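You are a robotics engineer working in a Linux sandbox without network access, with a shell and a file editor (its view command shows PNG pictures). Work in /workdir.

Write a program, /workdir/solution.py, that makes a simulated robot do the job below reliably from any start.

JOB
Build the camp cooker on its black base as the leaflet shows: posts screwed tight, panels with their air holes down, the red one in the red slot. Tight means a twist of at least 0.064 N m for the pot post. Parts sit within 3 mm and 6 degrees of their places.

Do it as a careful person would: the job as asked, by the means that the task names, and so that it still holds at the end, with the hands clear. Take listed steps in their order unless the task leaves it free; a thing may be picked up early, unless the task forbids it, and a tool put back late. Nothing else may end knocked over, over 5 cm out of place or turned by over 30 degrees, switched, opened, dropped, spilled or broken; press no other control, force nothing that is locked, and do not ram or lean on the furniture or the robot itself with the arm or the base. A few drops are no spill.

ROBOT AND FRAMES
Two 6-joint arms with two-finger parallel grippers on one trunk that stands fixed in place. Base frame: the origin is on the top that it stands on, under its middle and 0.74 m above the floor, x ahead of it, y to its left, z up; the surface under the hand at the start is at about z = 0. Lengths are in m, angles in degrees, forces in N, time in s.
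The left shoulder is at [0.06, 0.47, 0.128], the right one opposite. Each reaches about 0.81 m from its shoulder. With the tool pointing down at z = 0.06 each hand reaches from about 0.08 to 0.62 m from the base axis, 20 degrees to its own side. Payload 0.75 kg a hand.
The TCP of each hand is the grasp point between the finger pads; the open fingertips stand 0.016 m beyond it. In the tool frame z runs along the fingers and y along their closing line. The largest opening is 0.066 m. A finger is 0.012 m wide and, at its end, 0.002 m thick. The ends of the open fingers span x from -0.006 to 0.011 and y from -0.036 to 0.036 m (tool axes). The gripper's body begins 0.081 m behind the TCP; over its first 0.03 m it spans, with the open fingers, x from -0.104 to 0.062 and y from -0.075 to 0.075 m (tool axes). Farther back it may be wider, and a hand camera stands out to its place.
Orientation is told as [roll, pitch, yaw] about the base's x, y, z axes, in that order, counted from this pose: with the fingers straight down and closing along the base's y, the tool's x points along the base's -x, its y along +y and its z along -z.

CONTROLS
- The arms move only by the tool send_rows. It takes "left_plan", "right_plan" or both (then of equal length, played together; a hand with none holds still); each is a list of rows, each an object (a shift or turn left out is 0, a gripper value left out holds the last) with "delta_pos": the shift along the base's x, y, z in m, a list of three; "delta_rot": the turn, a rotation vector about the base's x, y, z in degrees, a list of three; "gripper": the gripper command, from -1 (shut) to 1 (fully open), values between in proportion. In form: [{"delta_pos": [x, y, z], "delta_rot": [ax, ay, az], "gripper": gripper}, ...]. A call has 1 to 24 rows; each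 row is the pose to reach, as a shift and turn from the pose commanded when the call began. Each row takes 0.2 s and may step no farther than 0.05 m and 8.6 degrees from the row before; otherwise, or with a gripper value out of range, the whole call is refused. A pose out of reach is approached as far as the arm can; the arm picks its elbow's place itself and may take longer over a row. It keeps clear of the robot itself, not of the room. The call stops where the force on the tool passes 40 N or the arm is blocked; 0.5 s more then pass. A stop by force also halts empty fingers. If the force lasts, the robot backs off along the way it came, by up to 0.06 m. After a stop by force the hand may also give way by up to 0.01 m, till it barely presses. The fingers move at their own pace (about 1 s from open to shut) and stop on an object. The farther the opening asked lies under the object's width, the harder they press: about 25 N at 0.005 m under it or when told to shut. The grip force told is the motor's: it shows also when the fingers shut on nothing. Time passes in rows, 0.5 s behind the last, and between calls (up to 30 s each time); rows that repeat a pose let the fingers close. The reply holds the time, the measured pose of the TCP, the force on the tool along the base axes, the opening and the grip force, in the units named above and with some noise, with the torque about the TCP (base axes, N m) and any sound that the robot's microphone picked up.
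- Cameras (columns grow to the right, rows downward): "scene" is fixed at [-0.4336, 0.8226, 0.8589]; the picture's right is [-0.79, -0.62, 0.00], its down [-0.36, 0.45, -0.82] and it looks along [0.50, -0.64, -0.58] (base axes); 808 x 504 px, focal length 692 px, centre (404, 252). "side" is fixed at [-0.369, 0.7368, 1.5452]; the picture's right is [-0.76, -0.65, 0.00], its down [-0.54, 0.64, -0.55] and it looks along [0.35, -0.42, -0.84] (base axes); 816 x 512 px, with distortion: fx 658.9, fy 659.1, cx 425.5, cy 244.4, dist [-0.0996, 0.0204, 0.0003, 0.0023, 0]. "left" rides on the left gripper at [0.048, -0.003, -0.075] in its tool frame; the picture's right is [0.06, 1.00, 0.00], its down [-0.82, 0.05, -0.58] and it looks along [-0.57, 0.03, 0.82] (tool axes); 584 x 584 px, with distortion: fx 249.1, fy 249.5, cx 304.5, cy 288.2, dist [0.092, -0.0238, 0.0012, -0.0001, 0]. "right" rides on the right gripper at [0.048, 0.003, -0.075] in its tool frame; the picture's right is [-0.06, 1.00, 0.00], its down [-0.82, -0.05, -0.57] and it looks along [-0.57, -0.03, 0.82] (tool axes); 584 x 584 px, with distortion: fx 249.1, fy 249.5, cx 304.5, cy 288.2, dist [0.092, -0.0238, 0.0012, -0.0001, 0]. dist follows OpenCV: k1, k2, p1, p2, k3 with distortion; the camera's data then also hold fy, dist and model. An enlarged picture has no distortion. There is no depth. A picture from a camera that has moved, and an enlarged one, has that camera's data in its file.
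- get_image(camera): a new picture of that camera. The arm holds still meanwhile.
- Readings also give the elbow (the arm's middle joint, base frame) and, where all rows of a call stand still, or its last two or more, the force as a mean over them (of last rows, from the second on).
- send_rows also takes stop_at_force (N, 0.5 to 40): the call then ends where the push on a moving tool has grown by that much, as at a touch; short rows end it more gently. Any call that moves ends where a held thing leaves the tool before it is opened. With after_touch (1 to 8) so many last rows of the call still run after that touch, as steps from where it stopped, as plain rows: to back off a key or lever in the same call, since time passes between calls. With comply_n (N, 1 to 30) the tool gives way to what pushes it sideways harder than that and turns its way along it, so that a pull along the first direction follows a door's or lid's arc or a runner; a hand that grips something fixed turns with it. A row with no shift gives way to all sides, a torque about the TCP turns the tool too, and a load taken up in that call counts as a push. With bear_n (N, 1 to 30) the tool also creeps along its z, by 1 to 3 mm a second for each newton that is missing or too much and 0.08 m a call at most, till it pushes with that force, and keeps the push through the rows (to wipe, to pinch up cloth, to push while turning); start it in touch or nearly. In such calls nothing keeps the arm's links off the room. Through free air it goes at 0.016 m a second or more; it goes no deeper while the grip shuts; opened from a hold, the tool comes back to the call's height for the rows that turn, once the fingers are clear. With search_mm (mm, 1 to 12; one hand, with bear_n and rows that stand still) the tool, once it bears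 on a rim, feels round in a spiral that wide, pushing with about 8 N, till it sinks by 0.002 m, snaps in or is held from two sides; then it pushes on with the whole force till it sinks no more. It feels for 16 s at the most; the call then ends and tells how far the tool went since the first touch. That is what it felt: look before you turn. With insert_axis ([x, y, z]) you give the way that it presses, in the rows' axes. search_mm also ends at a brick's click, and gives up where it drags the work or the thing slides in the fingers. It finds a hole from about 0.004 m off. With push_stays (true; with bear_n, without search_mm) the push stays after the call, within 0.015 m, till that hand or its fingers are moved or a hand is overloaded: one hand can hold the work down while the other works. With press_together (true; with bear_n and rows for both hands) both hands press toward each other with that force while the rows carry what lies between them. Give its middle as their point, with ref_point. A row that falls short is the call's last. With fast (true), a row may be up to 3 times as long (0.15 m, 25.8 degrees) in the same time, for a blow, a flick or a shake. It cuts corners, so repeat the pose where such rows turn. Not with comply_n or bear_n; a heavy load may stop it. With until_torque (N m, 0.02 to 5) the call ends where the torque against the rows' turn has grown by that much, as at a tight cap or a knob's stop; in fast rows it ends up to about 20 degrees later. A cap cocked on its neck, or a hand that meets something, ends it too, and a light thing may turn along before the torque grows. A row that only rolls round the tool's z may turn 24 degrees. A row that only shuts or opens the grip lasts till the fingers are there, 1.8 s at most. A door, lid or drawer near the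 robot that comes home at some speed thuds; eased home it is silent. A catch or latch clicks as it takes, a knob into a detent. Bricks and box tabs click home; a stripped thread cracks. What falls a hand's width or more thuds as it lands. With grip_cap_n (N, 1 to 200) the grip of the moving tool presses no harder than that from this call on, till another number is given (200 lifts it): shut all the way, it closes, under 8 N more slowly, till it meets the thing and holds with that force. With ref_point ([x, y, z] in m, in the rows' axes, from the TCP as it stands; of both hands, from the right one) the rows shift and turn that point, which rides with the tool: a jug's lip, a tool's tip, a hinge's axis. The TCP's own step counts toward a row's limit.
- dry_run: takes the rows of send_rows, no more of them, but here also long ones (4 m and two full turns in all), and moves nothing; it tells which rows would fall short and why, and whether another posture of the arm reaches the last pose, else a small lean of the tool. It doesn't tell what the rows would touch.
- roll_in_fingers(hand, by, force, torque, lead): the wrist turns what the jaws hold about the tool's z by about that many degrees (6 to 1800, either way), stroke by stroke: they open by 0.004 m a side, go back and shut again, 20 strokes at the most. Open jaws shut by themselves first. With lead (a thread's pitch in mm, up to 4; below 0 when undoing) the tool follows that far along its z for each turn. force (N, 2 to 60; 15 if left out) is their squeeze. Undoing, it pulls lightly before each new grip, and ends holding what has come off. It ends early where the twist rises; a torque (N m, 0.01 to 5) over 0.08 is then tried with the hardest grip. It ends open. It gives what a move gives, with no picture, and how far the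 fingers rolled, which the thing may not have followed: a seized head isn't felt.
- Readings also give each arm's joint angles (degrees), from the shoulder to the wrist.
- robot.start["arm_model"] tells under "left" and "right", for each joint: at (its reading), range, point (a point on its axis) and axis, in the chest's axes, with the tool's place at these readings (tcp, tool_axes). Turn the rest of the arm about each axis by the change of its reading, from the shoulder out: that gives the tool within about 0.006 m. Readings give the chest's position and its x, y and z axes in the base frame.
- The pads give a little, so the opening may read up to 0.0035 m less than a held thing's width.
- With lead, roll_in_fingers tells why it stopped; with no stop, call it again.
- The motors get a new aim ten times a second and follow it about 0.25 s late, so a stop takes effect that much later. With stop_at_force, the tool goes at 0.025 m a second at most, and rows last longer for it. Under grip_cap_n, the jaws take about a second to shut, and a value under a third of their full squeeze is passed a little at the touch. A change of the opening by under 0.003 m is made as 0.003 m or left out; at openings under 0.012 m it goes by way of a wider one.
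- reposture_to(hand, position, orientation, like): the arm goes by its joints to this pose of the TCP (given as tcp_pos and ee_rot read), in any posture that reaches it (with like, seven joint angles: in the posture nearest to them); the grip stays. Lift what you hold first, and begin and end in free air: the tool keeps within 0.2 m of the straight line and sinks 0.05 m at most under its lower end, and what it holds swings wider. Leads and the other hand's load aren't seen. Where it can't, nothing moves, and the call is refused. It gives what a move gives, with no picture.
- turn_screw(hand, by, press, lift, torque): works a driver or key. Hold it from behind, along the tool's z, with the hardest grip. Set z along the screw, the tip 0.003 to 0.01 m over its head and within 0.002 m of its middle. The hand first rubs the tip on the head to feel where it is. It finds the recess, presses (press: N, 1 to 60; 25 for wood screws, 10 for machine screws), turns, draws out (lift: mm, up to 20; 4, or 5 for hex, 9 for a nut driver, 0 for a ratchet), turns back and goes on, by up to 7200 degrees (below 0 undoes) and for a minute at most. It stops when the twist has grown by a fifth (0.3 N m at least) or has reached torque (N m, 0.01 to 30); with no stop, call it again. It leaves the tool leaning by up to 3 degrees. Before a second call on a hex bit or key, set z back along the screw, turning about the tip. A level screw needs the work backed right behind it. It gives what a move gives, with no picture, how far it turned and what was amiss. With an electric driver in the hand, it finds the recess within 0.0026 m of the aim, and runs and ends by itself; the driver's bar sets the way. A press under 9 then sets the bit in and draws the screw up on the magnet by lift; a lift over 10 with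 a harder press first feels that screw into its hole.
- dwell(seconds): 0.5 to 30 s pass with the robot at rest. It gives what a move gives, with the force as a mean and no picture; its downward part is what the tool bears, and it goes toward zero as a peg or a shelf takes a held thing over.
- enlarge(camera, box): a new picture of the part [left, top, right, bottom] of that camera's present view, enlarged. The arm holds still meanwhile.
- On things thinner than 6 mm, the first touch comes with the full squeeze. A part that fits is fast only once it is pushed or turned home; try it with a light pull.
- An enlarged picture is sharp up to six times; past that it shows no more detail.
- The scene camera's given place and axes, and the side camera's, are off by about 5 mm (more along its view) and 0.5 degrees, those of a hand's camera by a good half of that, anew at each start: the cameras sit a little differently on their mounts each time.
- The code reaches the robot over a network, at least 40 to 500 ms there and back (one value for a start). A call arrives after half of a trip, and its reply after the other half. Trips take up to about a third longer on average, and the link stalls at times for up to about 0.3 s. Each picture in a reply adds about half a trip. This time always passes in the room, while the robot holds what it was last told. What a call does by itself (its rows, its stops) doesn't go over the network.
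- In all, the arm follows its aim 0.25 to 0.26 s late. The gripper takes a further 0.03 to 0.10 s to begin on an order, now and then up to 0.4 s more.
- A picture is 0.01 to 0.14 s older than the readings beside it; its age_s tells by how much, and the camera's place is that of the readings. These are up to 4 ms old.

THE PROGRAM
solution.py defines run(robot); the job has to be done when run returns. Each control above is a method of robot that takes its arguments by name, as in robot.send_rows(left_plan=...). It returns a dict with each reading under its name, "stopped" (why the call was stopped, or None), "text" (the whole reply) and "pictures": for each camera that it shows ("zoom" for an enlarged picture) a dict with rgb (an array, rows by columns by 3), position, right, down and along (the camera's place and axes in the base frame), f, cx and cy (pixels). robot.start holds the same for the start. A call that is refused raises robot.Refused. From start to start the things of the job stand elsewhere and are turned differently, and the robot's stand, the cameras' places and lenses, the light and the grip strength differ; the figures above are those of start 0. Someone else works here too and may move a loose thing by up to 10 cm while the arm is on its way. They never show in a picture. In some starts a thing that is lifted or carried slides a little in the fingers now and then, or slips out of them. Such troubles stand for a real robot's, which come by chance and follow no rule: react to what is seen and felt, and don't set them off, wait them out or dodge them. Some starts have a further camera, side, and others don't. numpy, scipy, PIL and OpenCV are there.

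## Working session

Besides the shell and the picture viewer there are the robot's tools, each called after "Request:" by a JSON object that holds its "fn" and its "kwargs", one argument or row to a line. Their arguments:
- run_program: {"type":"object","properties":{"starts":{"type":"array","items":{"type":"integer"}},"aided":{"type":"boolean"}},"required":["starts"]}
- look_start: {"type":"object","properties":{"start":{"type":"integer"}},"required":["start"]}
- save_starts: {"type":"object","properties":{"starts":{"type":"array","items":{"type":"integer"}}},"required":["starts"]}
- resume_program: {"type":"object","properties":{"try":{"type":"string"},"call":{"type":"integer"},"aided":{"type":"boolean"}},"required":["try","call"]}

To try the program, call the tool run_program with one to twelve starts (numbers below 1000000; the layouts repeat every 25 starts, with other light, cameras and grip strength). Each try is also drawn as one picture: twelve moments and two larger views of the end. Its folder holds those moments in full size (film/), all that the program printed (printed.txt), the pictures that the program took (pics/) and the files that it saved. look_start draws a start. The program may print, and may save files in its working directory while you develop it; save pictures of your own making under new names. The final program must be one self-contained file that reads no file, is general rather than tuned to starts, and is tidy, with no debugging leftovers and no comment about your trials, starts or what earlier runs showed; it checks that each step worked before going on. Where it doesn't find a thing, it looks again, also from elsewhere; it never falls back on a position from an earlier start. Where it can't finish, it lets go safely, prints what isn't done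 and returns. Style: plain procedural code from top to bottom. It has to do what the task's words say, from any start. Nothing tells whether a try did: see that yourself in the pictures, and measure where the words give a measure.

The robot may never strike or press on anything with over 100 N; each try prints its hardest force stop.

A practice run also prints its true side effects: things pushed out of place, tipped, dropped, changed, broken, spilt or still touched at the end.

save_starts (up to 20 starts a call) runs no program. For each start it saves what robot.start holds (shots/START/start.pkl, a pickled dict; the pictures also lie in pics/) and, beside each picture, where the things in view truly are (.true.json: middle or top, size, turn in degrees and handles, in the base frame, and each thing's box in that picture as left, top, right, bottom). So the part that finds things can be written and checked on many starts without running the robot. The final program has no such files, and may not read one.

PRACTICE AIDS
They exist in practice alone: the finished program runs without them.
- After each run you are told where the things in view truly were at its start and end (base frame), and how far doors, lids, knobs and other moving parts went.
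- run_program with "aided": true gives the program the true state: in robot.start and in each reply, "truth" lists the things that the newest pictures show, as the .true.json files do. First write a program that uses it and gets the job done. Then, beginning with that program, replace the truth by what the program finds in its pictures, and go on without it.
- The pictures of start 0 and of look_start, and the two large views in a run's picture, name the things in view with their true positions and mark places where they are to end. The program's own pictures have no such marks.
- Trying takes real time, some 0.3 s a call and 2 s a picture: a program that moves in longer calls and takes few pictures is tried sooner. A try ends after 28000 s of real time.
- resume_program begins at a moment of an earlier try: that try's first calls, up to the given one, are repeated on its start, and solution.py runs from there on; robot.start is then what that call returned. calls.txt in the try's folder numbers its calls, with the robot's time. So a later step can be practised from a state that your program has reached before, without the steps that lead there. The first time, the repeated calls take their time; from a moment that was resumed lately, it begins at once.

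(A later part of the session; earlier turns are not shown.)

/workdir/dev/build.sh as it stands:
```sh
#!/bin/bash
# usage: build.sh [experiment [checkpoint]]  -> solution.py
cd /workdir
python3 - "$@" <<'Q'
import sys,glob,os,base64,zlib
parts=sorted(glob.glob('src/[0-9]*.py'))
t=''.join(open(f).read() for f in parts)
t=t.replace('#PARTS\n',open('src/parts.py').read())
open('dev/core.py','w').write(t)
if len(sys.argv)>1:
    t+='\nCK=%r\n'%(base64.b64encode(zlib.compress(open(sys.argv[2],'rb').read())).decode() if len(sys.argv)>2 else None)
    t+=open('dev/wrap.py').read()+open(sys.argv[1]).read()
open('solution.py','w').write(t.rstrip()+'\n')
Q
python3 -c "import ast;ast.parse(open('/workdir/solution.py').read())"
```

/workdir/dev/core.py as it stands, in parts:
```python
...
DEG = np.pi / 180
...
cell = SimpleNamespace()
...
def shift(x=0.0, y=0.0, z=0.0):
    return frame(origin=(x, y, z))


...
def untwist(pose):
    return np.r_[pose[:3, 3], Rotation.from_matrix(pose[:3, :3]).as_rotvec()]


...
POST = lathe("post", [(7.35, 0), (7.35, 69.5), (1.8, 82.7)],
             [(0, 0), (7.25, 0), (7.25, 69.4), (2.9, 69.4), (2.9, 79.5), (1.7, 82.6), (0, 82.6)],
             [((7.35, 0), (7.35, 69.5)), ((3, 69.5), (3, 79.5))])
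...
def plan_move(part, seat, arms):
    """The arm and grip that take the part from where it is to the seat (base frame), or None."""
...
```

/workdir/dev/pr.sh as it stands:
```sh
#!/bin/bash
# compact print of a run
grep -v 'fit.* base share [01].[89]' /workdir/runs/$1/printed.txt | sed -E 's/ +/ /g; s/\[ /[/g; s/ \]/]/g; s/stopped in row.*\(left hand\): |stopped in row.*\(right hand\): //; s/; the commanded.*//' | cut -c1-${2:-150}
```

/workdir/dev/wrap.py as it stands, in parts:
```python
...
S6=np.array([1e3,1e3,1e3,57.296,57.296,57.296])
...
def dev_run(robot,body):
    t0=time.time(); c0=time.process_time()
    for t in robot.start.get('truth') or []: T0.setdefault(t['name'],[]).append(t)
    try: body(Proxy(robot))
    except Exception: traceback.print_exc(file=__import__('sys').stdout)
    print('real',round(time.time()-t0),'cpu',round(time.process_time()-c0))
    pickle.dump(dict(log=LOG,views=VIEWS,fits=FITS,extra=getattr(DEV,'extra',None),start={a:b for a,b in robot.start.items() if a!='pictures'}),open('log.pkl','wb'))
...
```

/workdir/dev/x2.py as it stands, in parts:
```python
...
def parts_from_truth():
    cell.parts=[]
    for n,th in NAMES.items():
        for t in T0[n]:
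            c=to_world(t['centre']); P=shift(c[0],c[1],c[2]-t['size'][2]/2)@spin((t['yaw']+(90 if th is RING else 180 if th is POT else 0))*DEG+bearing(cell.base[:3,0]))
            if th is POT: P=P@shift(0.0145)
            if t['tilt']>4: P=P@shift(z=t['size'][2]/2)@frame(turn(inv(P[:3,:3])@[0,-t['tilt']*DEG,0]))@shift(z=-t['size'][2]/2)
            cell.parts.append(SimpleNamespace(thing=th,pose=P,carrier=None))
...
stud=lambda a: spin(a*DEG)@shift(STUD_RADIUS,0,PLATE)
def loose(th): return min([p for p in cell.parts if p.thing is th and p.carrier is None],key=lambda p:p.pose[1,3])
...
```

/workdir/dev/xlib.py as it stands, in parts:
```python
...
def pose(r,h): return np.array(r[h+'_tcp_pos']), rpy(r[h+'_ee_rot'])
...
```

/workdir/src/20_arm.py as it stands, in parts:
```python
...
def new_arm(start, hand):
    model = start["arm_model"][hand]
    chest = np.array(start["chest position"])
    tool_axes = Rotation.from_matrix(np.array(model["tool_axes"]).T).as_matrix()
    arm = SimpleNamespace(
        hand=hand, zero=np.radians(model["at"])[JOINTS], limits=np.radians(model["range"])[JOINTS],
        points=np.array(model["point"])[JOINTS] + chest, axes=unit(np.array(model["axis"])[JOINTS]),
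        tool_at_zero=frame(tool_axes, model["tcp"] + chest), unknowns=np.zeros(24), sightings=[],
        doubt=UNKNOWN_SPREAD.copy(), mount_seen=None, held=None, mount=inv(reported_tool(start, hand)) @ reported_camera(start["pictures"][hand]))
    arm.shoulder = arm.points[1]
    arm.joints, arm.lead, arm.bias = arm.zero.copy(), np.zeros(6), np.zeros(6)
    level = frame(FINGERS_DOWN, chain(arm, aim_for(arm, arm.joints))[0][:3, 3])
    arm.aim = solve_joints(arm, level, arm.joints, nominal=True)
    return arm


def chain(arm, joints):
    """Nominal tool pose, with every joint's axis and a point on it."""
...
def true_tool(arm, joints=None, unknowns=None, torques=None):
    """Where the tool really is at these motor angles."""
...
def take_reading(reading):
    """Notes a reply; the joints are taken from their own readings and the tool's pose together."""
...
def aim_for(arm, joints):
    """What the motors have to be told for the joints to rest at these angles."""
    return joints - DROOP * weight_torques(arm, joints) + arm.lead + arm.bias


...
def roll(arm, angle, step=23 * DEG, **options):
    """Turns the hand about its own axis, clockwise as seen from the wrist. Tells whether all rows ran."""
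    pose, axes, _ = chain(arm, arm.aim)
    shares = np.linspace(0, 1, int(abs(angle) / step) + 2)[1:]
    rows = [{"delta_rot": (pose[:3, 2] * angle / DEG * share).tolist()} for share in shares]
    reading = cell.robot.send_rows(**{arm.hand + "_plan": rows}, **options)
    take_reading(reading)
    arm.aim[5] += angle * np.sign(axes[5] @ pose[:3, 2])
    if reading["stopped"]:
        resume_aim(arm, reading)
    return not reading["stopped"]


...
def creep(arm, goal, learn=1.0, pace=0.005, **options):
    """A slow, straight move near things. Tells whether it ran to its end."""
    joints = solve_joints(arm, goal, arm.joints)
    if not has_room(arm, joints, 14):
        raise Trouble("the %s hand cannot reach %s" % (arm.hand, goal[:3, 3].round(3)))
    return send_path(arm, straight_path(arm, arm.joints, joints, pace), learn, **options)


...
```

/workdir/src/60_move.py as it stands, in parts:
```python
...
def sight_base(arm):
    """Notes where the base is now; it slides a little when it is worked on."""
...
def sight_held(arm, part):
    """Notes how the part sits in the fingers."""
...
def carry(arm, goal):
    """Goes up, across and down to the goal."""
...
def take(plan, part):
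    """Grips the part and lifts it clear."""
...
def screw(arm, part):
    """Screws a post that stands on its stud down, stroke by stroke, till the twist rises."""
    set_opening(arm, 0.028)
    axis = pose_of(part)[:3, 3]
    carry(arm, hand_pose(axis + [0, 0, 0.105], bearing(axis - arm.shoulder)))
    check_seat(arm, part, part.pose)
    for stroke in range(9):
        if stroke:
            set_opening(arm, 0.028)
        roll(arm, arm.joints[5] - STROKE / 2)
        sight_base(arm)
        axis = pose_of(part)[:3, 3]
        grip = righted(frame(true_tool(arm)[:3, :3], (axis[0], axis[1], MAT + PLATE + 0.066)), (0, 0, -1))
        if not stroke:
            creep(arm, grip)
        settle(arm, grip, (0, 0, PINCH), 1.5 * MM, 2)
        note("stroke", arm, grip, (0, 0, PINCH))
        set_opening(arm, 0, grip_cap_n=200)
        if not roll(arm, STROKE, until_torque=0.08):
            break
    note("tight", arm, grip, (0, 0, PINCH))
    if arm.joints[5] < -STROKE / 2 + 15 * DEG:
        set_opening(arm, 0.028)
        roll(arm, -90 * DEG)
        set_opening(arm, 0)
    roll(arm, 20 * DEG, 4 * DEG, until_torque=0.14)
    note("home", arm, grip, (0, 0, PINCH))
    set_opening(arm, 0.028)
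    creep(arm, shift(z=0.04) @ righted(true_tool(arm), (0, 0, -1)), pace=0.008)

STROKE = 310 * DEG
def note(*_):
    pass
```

View /workdir/tmp/m.png

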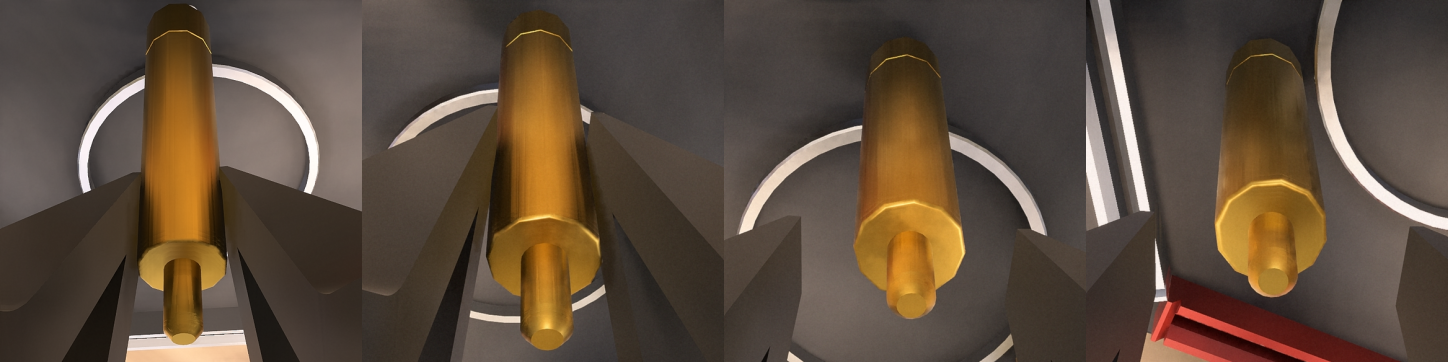

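```bash
cd /workdir && python3 - <<'P'
s=open('src/20_arm.py').read()
s=s.replace('''    arm.shoulder = arm.points[1]
''','''    arm.shoulder, arm.clockwise = arm.points[1], np.sign(arm.axes[5] @ tool_axes[:, 2])
''')
s=s.replace('''    pose, axes, _ = chain(arm, arm.aim)
    shares = np.linspace(0, 1, int(abs(angle) / step) + 2)[1:]
    rows = [{"delta_rot": (pose[:3, 2] * angle / DEG * share).tolist()} for share in shares]''','''    axis = chain(arm, arm.aim)[0][:3, 2]
    shares = np.linspace(0, 1, int(abs(angle) / step) + 2)[1:]
    rows = [{"delta_rot": (axis * angle / DEG * share).tolist()} for share in shares]''')
s=s.replace("arm.aim[5] += angle * np.sign(axes[5] @ pose[:3, 2])","arm.aim[5] += angle * arm.clockwise")
open('src/20_arm.py','w').write(s)
s=open('src/60_move.py').read()
s=s.replace("roll(arm, arm.joints[5] - STROKE / 2)","roll(arm, -STROKE / 2 - arm.joints[5] * arm.clockwise)")
s=s.replace("if arm.joints[5] < -STROKE / 2 + 15 * DEG:","if arm.joints[5] * arm.clockwise > STROKE / 2 - 15 * DEG:")
open('src/60_move.py','w').write(s)
s=open('dev/x2.py').read()
s+='''
_restore=restore
def restore(robot):
    m=_restore(robot)
    for a in cell.arms: a.clockwise=np.sign(a.axes[5]@a.tool_at_zero[:3,2])
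    return m
'''
open('dev/x2.py','w').write(s)
P
cat dev/x2.py > dev/e13.py; cat >> dev/e13.py <<'P'
def body(robot):
    restore(robot); parts_from_truth(); DEV.draw=False
    part=loose(POST); pl=plan_move(part,stud(120)@shift(z=0.0035),[cell.left]); arm=pl.arm; take(pl,part)
    def goal(h): return shift(z=h)@cell.base@pl.seat@inv(part.pose)
    carry(arm,goal(0.025)); rng=np.random.default_rng(0)
    for k in range(6):
        sight_base(arm); sight_held(arm,part); foot=part.pose[:3,3]; a=rng.uniform(0,6.28); off=shift(0.002*np.cos(a),0.002*np.sin(a))
        creep(arm,off@goal(0.008),learn=0.6); note('above',arm,goal(0),foot)
        r=robot.send_rows(left_plan=[{}]*2,bear_n=4,search_mm=4,insert_axis=[0,0,-1]); take_reading(r); print({k:v for k,v in r.items() if not k.startswith(('left','right','chest','text','pict','truth'))})
        note('searched',arm,goal(0),foot); sight_base(arm); sight_held(arm,part); note('seen',arm,goal(0),part.pose[:3,3])
        arm.lead*=0; arm.aim=aim_for(arm,arm.joints)
        creep(arm,shift(z=0.016)@true_tool(arm)); note('up',arm,goal(0),foot); print('      bias',arm.bias/DEG,'base',untwist(cell.base)*S6)
def run(robot): dev_run(robot,body)
P
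dev/build.sh dev/e13.py runs/017_start0/ck_cal.pkl
```

```text
(no output)
```

Request:
{"fn": "resume_program", "kwargs": {
  "try": "017_start0",
  "call": 47
}}

```text
start 0: the program ran to its end; ended at 255 s after 52 calls; force stops 0; side effects: none; picture: runs/021_start0/film.png
truly, at the start (base frame, m): priming pan middle [0.163, -0.089, 0.013], turned 28.0 degrees; red can stove middle [0.43, -0.22, 0.032], turned -90.0 degrees; copper filler cover middle [0.34, -0.22, 0.018], turned -90.0 degrees; pot ring middle [0.222, -0.367, 0.02], turned 100.0 degrees; blue brew pot middle [0.41, -0.359, 0.044], turned -90.0 degrees; blue brew lid middle [0.194, 0.307, 0.024], turned -151.0 degrees; low windscreen panel middle [0.4, 0.1, 0.032], turned 0.0 degrees; tall windscreen panel middle [0.4, 0.148, 0.052], turned 0.0 degrees; tall windscreen panel middle [0.4, 0.193, 0.052], turned 0.0 degrees; tall windscreen panel middle [0.4, 0.238, 0.052], turned 0.0 degrees; tall windscreen panel middle [0.4, 0.283, 0.052], turned 0.0 degrees; tall windscreen panel middle [0.4, 0.328, 0.052], turned 0.0 degrees; pot post middle [0.265, 0.095, 0.051], turned -90.0 degrees; pot post middle [0.265, 0.15, 0.051], turned -90.0 degrees; pot post middle [0.265, 0.205, 0.051], turned -90.0 degrees; cooker base middle [0.335, -0.055, 0.02], turned -90.0 degrees
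truly, at the end (base frame, m): priming pan middle [0.162, -0.089, 0.013], turned 28.0 degrees; red can stove middle [0.43, -0.22, 0.032], turned -90.0 degrees; copper filler cover middle [0.34, -0.22, 0.018], turned -90.0 degrees; pot ring middle [0.222, -0.367, 0.02], turned 100.0 degrees; blue brew pot middle [0.41, -0.36, 0.044], turned -90.0 degrees; blue brew lid middle [0.194, 0.307, 0.024], turned -151.0 degrees; low windscreen panel middle [0.4, 0.1, 0.032], turned 0.0 degrees; tall windscreen panel middle [0.4, 0.149, 0.051], turned 0.0 degrees; tall windscreen panel middle [0.4, 0.194, 0.051], turned 0.0 degrees; tall windscreen panel middle [0.4, 0.239, 0.051], turned 0.0 degrees; tall windscreen panel middle [0.4, 0.284, 0.051], turned 0.0 degrees; tall windscreen panel middle [0.4, 0.329, 0.051], turned 0.0 degrees; pot post middle [0.245, 0.138, 0.017], turned -161.0 degrees; pot post middle [0.265, 0.15, 0.051], turned -90.0 degrees; pot post middle [0.265, 0.205, 0.051], turned -90.0 degrees; cooker base middle [0.335, -0.055, 0.02], turned -90.0 degrees
the measured one []
{'stopped': 'stopped in row 2 (left hand): it sank and bears again, or is held from two sides; the commanded pose is now the measured one', 'clock': 203.7, 'the left tool went since the first touch': [-0.0046, 0.0064, -0.006], 'stopped in row 2 (left hand)': 'it sank and bears again, or is held from two sides; the commanded pose is now the measured one'}
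   searched     c82 t203.7 off [ -2.44   3.9  -48.8   -0.55  -0.65   0.19] open 0.0 F [-0.2  0.   0.1] Mz 0.02
   seen         c84 t203.7 off [ -2.29   4.7  -48.73  -0.55  -0.56   0.18] open 0.0 F [-0.2  0.   0.1] Mz 0.02
   up           c85 t206.2 off [ -3.58   5.83 -37.04  -0.21  -0.45   0.14] open 0.0 F [ 1.2 -1.7 -1.1] Mz 0.01
      bias [-0.4  -2.1   1.64  0.33  0.05 -0.47] base [329.08 -45.4    8.84   0.     0.     1.11]
   above        c88 t210.5 off [ 1.43 -2.32 10.97 -0.3  -0.31  0.05] open 0.0 F [-2.1  4.4 -0.7] Mz 0.0
   [89 send_rows] stopped in row 2 (left hand): it sank and bears again, or is held from two sides; the commanded pose is now the measured one []
{'stopped': 'stopped in row 2 (left hand): it sank and bears again, or is held from two sides; the commanded pose is now the measured one', 'clock': 227.8, 'the left tool went since the first touch': [-0.0185, -0.0046, -0.009], 'stopped in row 2 (left hand)': 'it sank and bears again, or is held from two sides; the commanded pose is now the measured one'}
   searched     c89 t227.8 off [-14.7   -9.28 -51.66  -0.53  -0.6   -0.04] open 0.0 F [ 1.  -0.3  1.3] Mz 0.0
   seen         c91 t227.8 off [-14.69  -8.3  -51.74  -0.52  -0.46  -0.04] open 0.0 F [ 1.  -0.3  1.3] Mz 0.0
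   up           c92 t230.3 off [-15.71  -7.07 -42.45   0.04  -0.29  -0.09] open 0.0 F [ 0.   0.2 -1.5] Mz 0.03
      bias [-0.5  -2.49  1.41  0.5   0.34 -0.58] base [328.97 -45.44   9.12   0.     0.     1.14]
   above        c95 t235.2 off [ 1.11 -0.46 10.18 -0.19 -0.32 -0.26] open 0.0 F [-0.7 -0.3 -1.4] Mz 0.04
{'stopped': None, 'clock': 252.4, 'the left tool went since the first touch': [0.006, -0.0017, -0.0087]}
   searched     c96 t252.4 off [ 10.04  -5.99 -51.32  -2.13  -1.36   0.06] open 0.0 F [ 0.2 -0.3  3. ] Mz 0.01
   seen         c98 t252.4 off [ 10.28  -4.54 -51.43  -2.09  -1.25   0.17] open 0.0 F [ 0.2 -0.3  3. ] Mz 0.01
   up           c99 t254.9 off [  6.75   0.25 -47.86  -0.73  -0.56   0.14] open 0.0 F [ 0.6 -0.8 -1.1] Mz 0.0
      bias [-0.68 -3.01  0.23  0.65  0.7  -0.58] base [328.92 -45.57   8.86   0.     0.     1.11]
real 319 cpu 3
```

```bash
cd /workdir && dev/pr.sh 021_start0 300 | head -32
```

```text
 before shut c53 t103.6 off [0.09 0.57 -0.74 0.26 0.14 0.] open 36.0 F [-0.4 0. 1.3] Mz 0.0
 shut c54 t105.3 off [0.06 0.9 -1.7 0.45 0.23 0.01] open 14.1 F [-0.4 0.4 2.9] Mz 0.01
 [55 send_rows] the held thing left the tool
 above c60 t113.5 off [-0.18 -0.97 5.33 0.06 -0.09 0.18] open 0.0 F [1.9 -4.7 -0.2] Mz 0.02
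 [61 send_rows] it sank and bears again, or is held from two sides
{'stopped': 'it sank and bears again, or is held from two sides
 searched c61 t126.1 off [-6.46 2.89 -51.85 -1.24 -0.82 -0.08] open 0.0 F [1.1 -0.5 1.] Mz 0.01
 seen c63 t126.1 off [-6.28 3.64 -51.57 -1.22 -0.76 -0.07] open 0.0 F [1.1 -0.5 1.] Mz 0.01
 up c64 t128.6 off [-7.1 4.27 -41.68 -0.75 -0.62 -0.12] open 0.0 F [0.7 -0.2 -2.3] Mz 0.05
 bias [-0.15 -0.04 0.8 0.25 0.04 -0.41] base [328.99 -45.43 8.67 0. 0. 1.1]
 above c67 t133.4 off [0.32 0.45 12.6 -0.39 0.01 -0.17] open 0.0 F [-2. 4.4 -1.8] Mz 0.04
 [68 send_rows] it sank and bears again, or is held from two sides
{'stopped': 'it sank and bears again, or is held from two sides
 searched c68 t152.4 off [-3.49 3.98 -50.34 -0.58 -0.1 0.26] open 0.0 F [0.6 -1.2 -0.7] Mz -0.01
 seen c70 t152.4 off [-3.23 5.13 -50.49 -0.55 -0.03 0.29] open 0.0 F [0.6 -1.2 -0.7] Mz -0.01
 up c71 t154.9 off [-4.54 6.33 -40.08 -0.02 0.16 0.22] open 0.0 F [1.2 -0.8 -1.5] Mz -0.01
 bias [-0.21 -0.52 1.1 0.22 -0.14 -0.31] base [329. -45.42 8.81 0. 0. 1.11]
 above c74 t159.4 off [3.81 -0.6 12.62 -0.17 -0.2 0.15] open 0.0 F [-2. 5.3 -0.4] Mz 0.04
{'stopped': None, 'clock': 181.5, 'the left tool went since the first touch': [0.0092, -0.0009, 0.0]}
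 searched c75 t181.5 off [16.68 -2.57 -51.63 -0.68 -0.21 0.11] open 0.0 F [-3. 6.1 6.2] Mz -0.04
 seen c77 t181.5 off [16.95 -1.61 -51.82 -0.66 -0.13 0.17] open 0.0 F [-3. 6.1 6.2] Mz -0.04
 up c78 t184.0 off [17.38 -3.8 -40.91 -0.46 -0.08 0.08] open 0.0 F [-0.5 1.6 -1.5] Mz -0.01
 bias [-0.26 -1.64 2.72 0.33 -0.69 -0.38] base [328.99 -45.4 8.94 0. 0. 1.1]
 above c81 t188.7 off [-0.27 2.26 -1.35 0.63 0.45 -0.02] open 0.0 F [0.8 -0.3 -1.7] Mz -0.05
 [82 send_rows] it sank and bears again, or is held from two sides
{'stopped': 'it sank and bears again, or is held from two sides
 searched c82 t203.7 off [-2.44 3.9 -48.8 -0.55 -0.65 0.19] open 0.0 F [-0.2 0. 0.1] Mz 0.02
 seen c84 t203.7 off [-2.29 4.7 -48.73 -0.55 -0.56 0.18] open 0.0 F [-0.2 0. 0.1] Mz 0.02
 up c85 t206.2 off [-3.58 5.83 -37.04 -0.21 -0.45 0.14] open 0.0 F [1.2 -1.7 -1.1] Mz 0.01
 bias [-0.4 -2.1 1.64 0.33 0.05 -0.47] base [329.08 -45.4 8.84 0. 0. 1.11]
 above c88 t210.5 off [1.43 -2.32 10.97 -0.3 -0.31 0.05] open 0.0 F [-2.1 4.4 -0.7] Mz 0.0
 [89 send_rows] it sank and bears again, or is held from two sides
```

```bash
cd /workdir && ls && ls dev src runs && wc -l src/* && cat src/00_head.py src/10_geom.py src/20_arm.py
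```

```text
dev
pics
runs
shots
solution.py
src
start0
tmp
dev:
build.sh
core.py
droop.py
e1.py
e10.py
e11.py
e12.py
e13.py
e2.py
e3.py
e4.py
e5.py
e6.py
e7.py
e8.py
e9.py
fitarm.py
fitbase.py
fitbase2.py
fitbase3.py
fitfing.py
geo.py
kin.py
off.py
planchk.py
pr.sh
replay.py
vis0.py
wrap.py
x1.py
x2.py
xlib.py

runs:
003_start0
004_start0
005_start0
006_start1
006_start3
007_start1
008_start0
009_start0
010_start0
011_start0
012_start0
013_start0
014_start1
015_start0
016_start0
017_start0
018_start0
019_start0
020_start0
021_start0

src:
00_head.py
10_geom.py
20_arm.py
30_see.py
40_cal.py
50_plan.py
60_move.py
parts.py
   25 src/00_head.py
   81 src/10_geom.py
  231 src/20_arm.py
  295 src/30_see.py
  168 src/40_cal.py
  114 src/50_plan.py
  151 src/60_move.py
   48 src/parts.py
 1113 total
"""Builds the camp cooker with two soft arms, guided by the hand cameras."""
from types import SimpleNamespace

import cv2
import numpy as np
from numpy.linalg import inv, norm
from scipy.spatial import ConvexHull
from scipy.spatial.transform import Rotation

MM = 0.001
DEG = np.pi / 180
FINGERS_DOWN = np.diag([-1.0, 1.0, -1.0])
JOINTS = [0, 1, 3, 4, 5, 6]
WIDEST = 0.066
TIP = 0.0166
MAT = 0.009
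TRUNK = 0.05

cell = SimpleNamespace()


class Trouble(Exception):
    """A step did not work."""


# ---------------------------------------------------------------- geometry


def turn(vector):
    """Rotation matrix of a rotation vector."""
    return cv2.Rodrigues(np.array(vector, float))[0]


def frame(rotation=None, origin=(0, 0, 0)):
    pose = np.eye(4)
    pose[:3, 3] = origin
    if rotation is not None:
        pose[:3, :3] = rotation
    return pose


def shift(x=0.0, y=0.0, z=0.0):
    return frame(origin=(x, y, z))


def spin(angle):
    """A turn about z."""
    return frame(turn([0, 0, angle]))


def twist(six):
    return frame(turn(six[3:]), six[:3])


def untwist(pose):
    return np.r_[pose[:3, 3], Rotation.from_matrix(pose[:3, :3]).as_rotvec()]


def gap(pose, goal):
    """Shift and turn, about the world's axes, that lead from pose to goal."""
    return np.r_[goal[:3, 3] - pose[:3, 3], Rotation.from_matrix(goal[:3, :3] @ pose[:3, :3].T).as_rotvec()]


def apply(pose, points):
    return np.asarray(points) @ pose[:3, :3].T + pose[:3, 3]


def unit(vector):
    return vector / (norm(vector, axis=-1, keepdims=True) + 1e-12)


def wrap(angle, period=2 * np.pi):
    return (angle + period / 2) % period - period / 2


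def bearing(vector):
    return np.arctan2(vector[1], vector[0])


def tilt_of(pose):
    return np.arccos(np.clip(pose[2, 2], -1, 1))


def spread(*values):
    """Six standard deviations from millimetres and degrees, given as (shift, turn) or all six."""
    values = np.repeat(values, 6 // len(values))
    return values * [MM, MM, MM, DEG, DEG, DEG]


def righted(pose, axis=(0, 0, 1)):
    """The pose turned the shortest way, about its origin, so that its z lies along the axis."""
    cross = np.cross(pose[:3, 2], axis)
    angle = np.arctan2(norm(cross), pose[:3, 2] @ axis)
    return frame(turn(unit(cross) * angle) @ pose[:3, :3], pose[:3, 3])


def hand_pose(point, heading, lean=0.0, bank=0.0):
    """Fingers down, the camera looking toward the heading; lean swings the fingertips that way."""
    return frame(turn([0, 0, heading]) @ turn([0, -lean, 0]) @ turn([bank, 0, 0]) @ FINGERS_DOWN, point)


def jacobian(function, x):
    value = function(x)
    return value, np.array([(function(x + 1e-5 * e) - value) / 1e-5 for e in np.eye(len(x))]).T


# ---------------------------------------------------------------- the arms

# Unknowns of an arm: its stand (6), joint zeros (6), sag under weight (6), camera mount (6).
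UNKNOWN_SPREAD = np.r_[spread(4, 4, 4, 0.8, 0.8, 1.0), np.array([1.5, 1, 1, 3, 3, 4]) * DEG,
                       np.array([0.001, 0.15, 0.25, 0.8, 0.8, 0.001]) * DEG, spread(3, 0.25)]
# How far a motor's aim has to lead its joint before the joint moves.
STICTION = np.array([0.25, 0.62, 0.3, 0.05, 0.03, 0.2]) * DEG
# How far a joint hangs behind its motor's aim for each newton metre of weight.
DROOP = np.array([0, 0.18, 0.13, 0.8, 0.8, 0]) * DEG


def reported_tool(reading, hand):
    rotation = Rotation.from_euler("xyz", reading[hand + "_ee_rot"], degrees=True).as_matrix()
    return frame(rotation @ FINGERS_DOWN, reading[hand + "_tcp_pos"])


def reported_camera(picture):
    axes = Rotation.from_matrix(np.c_[picture["right"], picture["down"], picture["along"]])
    return frame(axes.as_matrix(), picture["position"])


def new_arm(start, hand):
    model = start["arm_model"][hand]
    chest = np.array(start["chest position"])
    tool_axes = Rotation.from_matrix(np.array(model["tool_axes"]).T).as_matrix()
    arm = SimpleNamespace(
        hand=hand, zero=np.radians(model["at"])[JOINTS], limits=np.radians(model["range"])[JOINTS],
        points=np.array(model["point"])[JOINTS] + chest, axes=unit(np.array(model["axis"])[JOINTS]),
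        tool_at_zero=frame(tool_axes, model["tcp"] + chest), unknowns=np.zeros(24), sightings=[],
        doubt=UNKNOWN_SPREAD.copy(), mount_seen=None, held=None, mount=inv(reported_tool(start, hand)) @ reported_camera(start["pictures"][hand]))
    arm.shoulder, arm.clockwise = arm.points[1], np.sign(arm.axes[5] @ tool_axes[:, 2])
    arm.joints, arm.lead, arm.bias = arm.zero.copy(), np.zeros(6), np.zeros(6)
    level = frame(FINGERS_DOWN, chain(arm, aim_for(arm, arm.joints))[0][:3, 3])
    arm.aim = solve_joints(arm, level, arm.joints, nominal=True)
    return arm


def chain(arm, joints):
    """Nominal tool pose, with every joint's axis and a point on it."""
    pose, axes, points = np.eye(4), [], []
    for axis, point, angle in zip(arm.axes, arm.points, joints - arm.zero):
        axes.append(pose[:3, :3] @ axis)
        points.append(apply(pose, point))
        rotation = turn(axis * angle)
        pose = pose @ frame(rotation, point - rotation @ point)
    return pose @ arm.tool_at_zero, np.array(axes), np.array(points)


def motion_matrix(arm, joints, point=None):
    """Shift of a point riding on the tool, and the tool's turn, per turn of each joint."""
    pose, axes, points = chain(arm, joints)
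    return np.r_[np.cross(axes, (pose[:3, 3] if point is None else point) - points).T, axes.T]


def weight_torques(arm, joints):
    pose, axes, points = chain(arm, joints)
    links = [(1, 8.0, (points[1] + points[2]) / 2), (2, 7.0, (points[2] + points[4]) / 2),
             (5, 9.0, apply(pose, [0, 0, -0.12]))]
    torques = np.zeros(6)
    for last, weight, centre in links:
        lever = centre - points
        torques[:last + 1] += (weight * (axes[:, 1] * lever[:, 0] - axes[:, 0] * lever[:, 1]))[:last + 1]
    return torques


def true_tool(arm, joints=None, unknowns=None, torques=None):
    """Where the tool really is at these motor angles."""
    joints = arm.joints if joints is None else joints
    unknowns = arm.unknowns if unknowns is None else unknowns
    torques = weight_torques(arm, joints) if torques is None else torques
    stand = shift(*arm.shoulder) @ twist(unknowns[:6]) @ shift(*-arm.shoulder)
    return stand @ chain(arm, joints + unknowns[6:12] + unknowns[12:18] * torques)[0]


def true_mount(arm, unknowns=None):
    return twist((arm.unknowns if unknowns is None else unknowns)[18:]) @ arm.mount


def solve_joints(arm, goal, joints, nominal=False):
    """Motor angles that bring the tool to the goal, or None."""
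    joints = np.array(joints, float)
    for _ in range(30):
        error = gap(chain(arm, joints)[0] if nominal else true_tool(arm, joints), goal)
        if np.abs(error).max() < 1e-5:
            return joints
        step = np.linalg.solve(motion_matrix(arm, joints), error)
        joints += step * min(1.0, 0.4 / np.abs(step).max())
    return None


def has_room(arm, joints, elbow):
    """Whether every joint is clear of its stops, and the elbow bent by so many degrees and not swung far out."""
    low, high = arm.limits.T + np.array([[5, 45, elbow - 2, 5, 4, 6], [-5, -4, -10, -5, -4, -6]]) * DEG
    if joints is None or np.any(joints < low) or np.any(joints > high):
        return False
    return abs(chain(arm, joints)[2][2, 1]) < abs(arm.shoulder[1]) + 0.115


def posture(arm, goal, elbow=19):
    """Motor angles for the goal, or None."""
    outward = bearing(goal[:3, 3] - goal[:3, 2] * 0.2 - arm.shoulder)
    guess = np.array([0, 20, 65, 0, 95, 0]) * DEG
    guess[0] = arm.zero[0] + arm.axes[0, 2] * wrap(outward - bearing(arm.points[4] - arm.shoulder))
    pose, axes, _ = chain(arm, guess)
    guess[5] = wrap(gap(pose, righted(goal, pose[:3, 2]))[3:] @ axes[5])
    joints = solve_joints(arm, goal, guess)
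    if joints is not None:
        joints[5] = wrap(joints[5])
    return joints if has_room(arm, joints, elbow) else None


def take_reading(reading):
    """Notes a reply; the joints are taken from their own readings and the tool's pose together."""
    cell.reading = reading
    for arm in cell.arms:
        rough = np.radians(reading[arm.hand + "_joint angles"])[JOINTS]
        weights = 1 / spread(0.07, 0.04)
        error = gap(chain(arm, rough)[0], reported_tool(reading, arm.hand))
        slopes = np.r_[weights[:, None] * motion_matrix(arm, rough), np.eye(6) / (0.06 * DEG)]
        arm.joints = rough + np.linalg.lstsq(slopes, np.r_[weights * error, np.zeros(6)], rcond=None)[0]
        arm.opening = reading[arm.hand + "_gripper_width"]
        arm.force = np.array(reading[arm.hand + "_contact_force"])


def aim_for(arm, joints):
    """What the motors have to be told for the joints to rest at these angles."""
    return joints - DROOP * weight_torques(arm, joints) + arm.lead + arm.bias


def send_path(arm, path, learn=1.0, **options):
    """Takes the joints along the path, leading each motor by its friction. Tells whether all rows ran."""
    aims, previous = [], arm.joints
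    for joints in path:
        arm.lead = np.clip(arm.lead + STICTION * (joints - previous) / (0.04 * DEG), -STICTION, STICTION)
        aims.append(aim_for(arm, joints))
        previous = joints
    for first in range(0, len(aims), 24):
        origin, batch = chain(arm, arm.aim)[0], aims[first:first + 24]
        steps = [gap(origin, chain(arm, aim)[0]) for aim in batch]
        rows = [{"delta_pos": s[:3].tolist(), "delta_rot": np.degrees(s[3:]).tolist()} for s in steps]
        reading = cell.robot.send_rows(**{arm.hand + "_plan": rows}, **options)
        take_reading(reading)
        arm.aim = batch[-1]
        if reading["stopped"]:
            resume_aim(arm, reading)
            return False
    arm.bias = arm.bias + learn * (path[-1] - arm.joints)
    return True


def resume_aim(arm, reading):
    """Works out where a stopped call has left the motors' aim."""
    arm.lead = np.zeros(6)
    if "measured" in reading["stopped"]:
        arm.bias = DROOP * weight_torques(arm, arm.joints)
    arm.aim = aim_for(arm, arm.joints)


def roll(arm, angle, step=23 * DEG, **options):
    """Turns the hand about its own axis, clockwise as seen from the wrist. Tells whether all rows ran."""
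    axis = chain(arm, arm.aim)[0][:3, 2]
    shares = np.linspace(0, 1, int(abs(angle) / step) + 2)[1:]
    rows = [{"delta_rot": (axis * angle / DEG * share).tolist()} for share in shares]
    reading = cell.robot.send_rows(**{arm.hand + "_plan": rows}, **options)
    take_reading(reading)
    arm.aim[5] += angle * arm.clockwise
    if reading["stopped"]:
        resume_aim(arm, reading)
    return not reading["stopped"]


def straight_path(arm, start, goal, pace):
    """Motor angles along as straight a line of the tool as the arm allows, eased at both ends."""
    poses = [chain(arm, start + (goal - start) * t)[0] for t in np.linspace(0, 1, 5)]
    length, swing = sum(norm(gap(a, b).reshape(2, 3), axis=1) for a, b in zip(poses, poses[1:]))
    count = int(1.6 * max(length / pace, swing / (7 * DEG))) + 2
    shares = 0.5 - 0.5 * np.cos(np.pi * np.arange(1, count + 1) / count)
    curved = start + (goal - start) * shares[:, None]
    for straightness in (1, 0.6, 0.3):
        path = []
        for t, joints in zip(shares, curved):
            pose = chain(arm, joints)[0]
            pose[:3, 3] += straightness * (poses[0][:3, 3] * (1 - t) + poses[-1][:3, 3] * t - pose[:3, 3])
            path.append(solve_joints(arm, pose, joints, nominal=True))
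        if all(has_room(arm, joints, 16) for joints in path):
            return path
    return list(curved)


def travel(arm, *goals, pace=0.04):
    """Moves through the poses in free air, to within some millimetres."""
    path = [arm.joints]
    for goal in goals:
        joints = posture(arm, goal)
        if joints is None:
            raise Trouble("the %s hand cannot reach %s" % (arm.hand, goal[:3, 3].round(3)))
        path += straight_path(arm, path[-1], joints, pace)
    if not send_path(arm, path[1:]):
        raise Trouble("the %s hand was stopped on its way" % arm.hand)


def settle(arm, goal, point=(0, 0, 0), within=1.2 * MM, tries=3):
    """Nudges the tool onto the goal in free air; a point riding on it counts most. The wrist does the finest part."""
    weights = np.array([1, 1, 0.5, 0.06, 0.06, 0.04])
    for _ in range(tries):
        error = gap(true_tool(arm) @ shift(*point), goal @ shift(*point))
        if norm(weights * error) < within:
            return True
        motion = motion_matrix(arm, arm.joints, apply(chain(arm, arm.joints)[0], point))
        step = np.linalg.solve(motion, error)
        free = np.abs(step) > np.array([0.08, 0.12, 0.12, 0, 0, 0]) * DEG
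        step[~free] = 0
        step[free] = np.linalg.lstsq(weights[:, None] * motion[:, free], weights * error, rcond=None)[0]
        send_path(arm, [arm.joints + step * share for share in (0.6, 1)], np.array([1, 1, 1, 0.6, 0.5, 0.8]) * free)
    return False


def creep(arm, goal, learn=1.0, pace=0.005, **options):
    """A slow, straight move near things. Tells whether it ran to its end."""
    joints = solve_joints(arm, goal, arm.joints)
    if not has_room(arm, joints, 14):
        raise Trouble("the %s hand cannot reach %s" % (arm.hand, goal[:3, 3].round(3)))
    return send_path(arm, straight_path(arm, arm.joints, joints, pace), learn, **options)


def set_opening(arm, width, **options):
    """Opens or shuts the fingers and waits for them."""
    row = {"gripper": float(np.clip(2 * width / WIDEST - 1, -1, 1))}
    take_reading(cell.robot.send_rows(**{arm.hand + "_plan": [row, row, row]}, **options))
```

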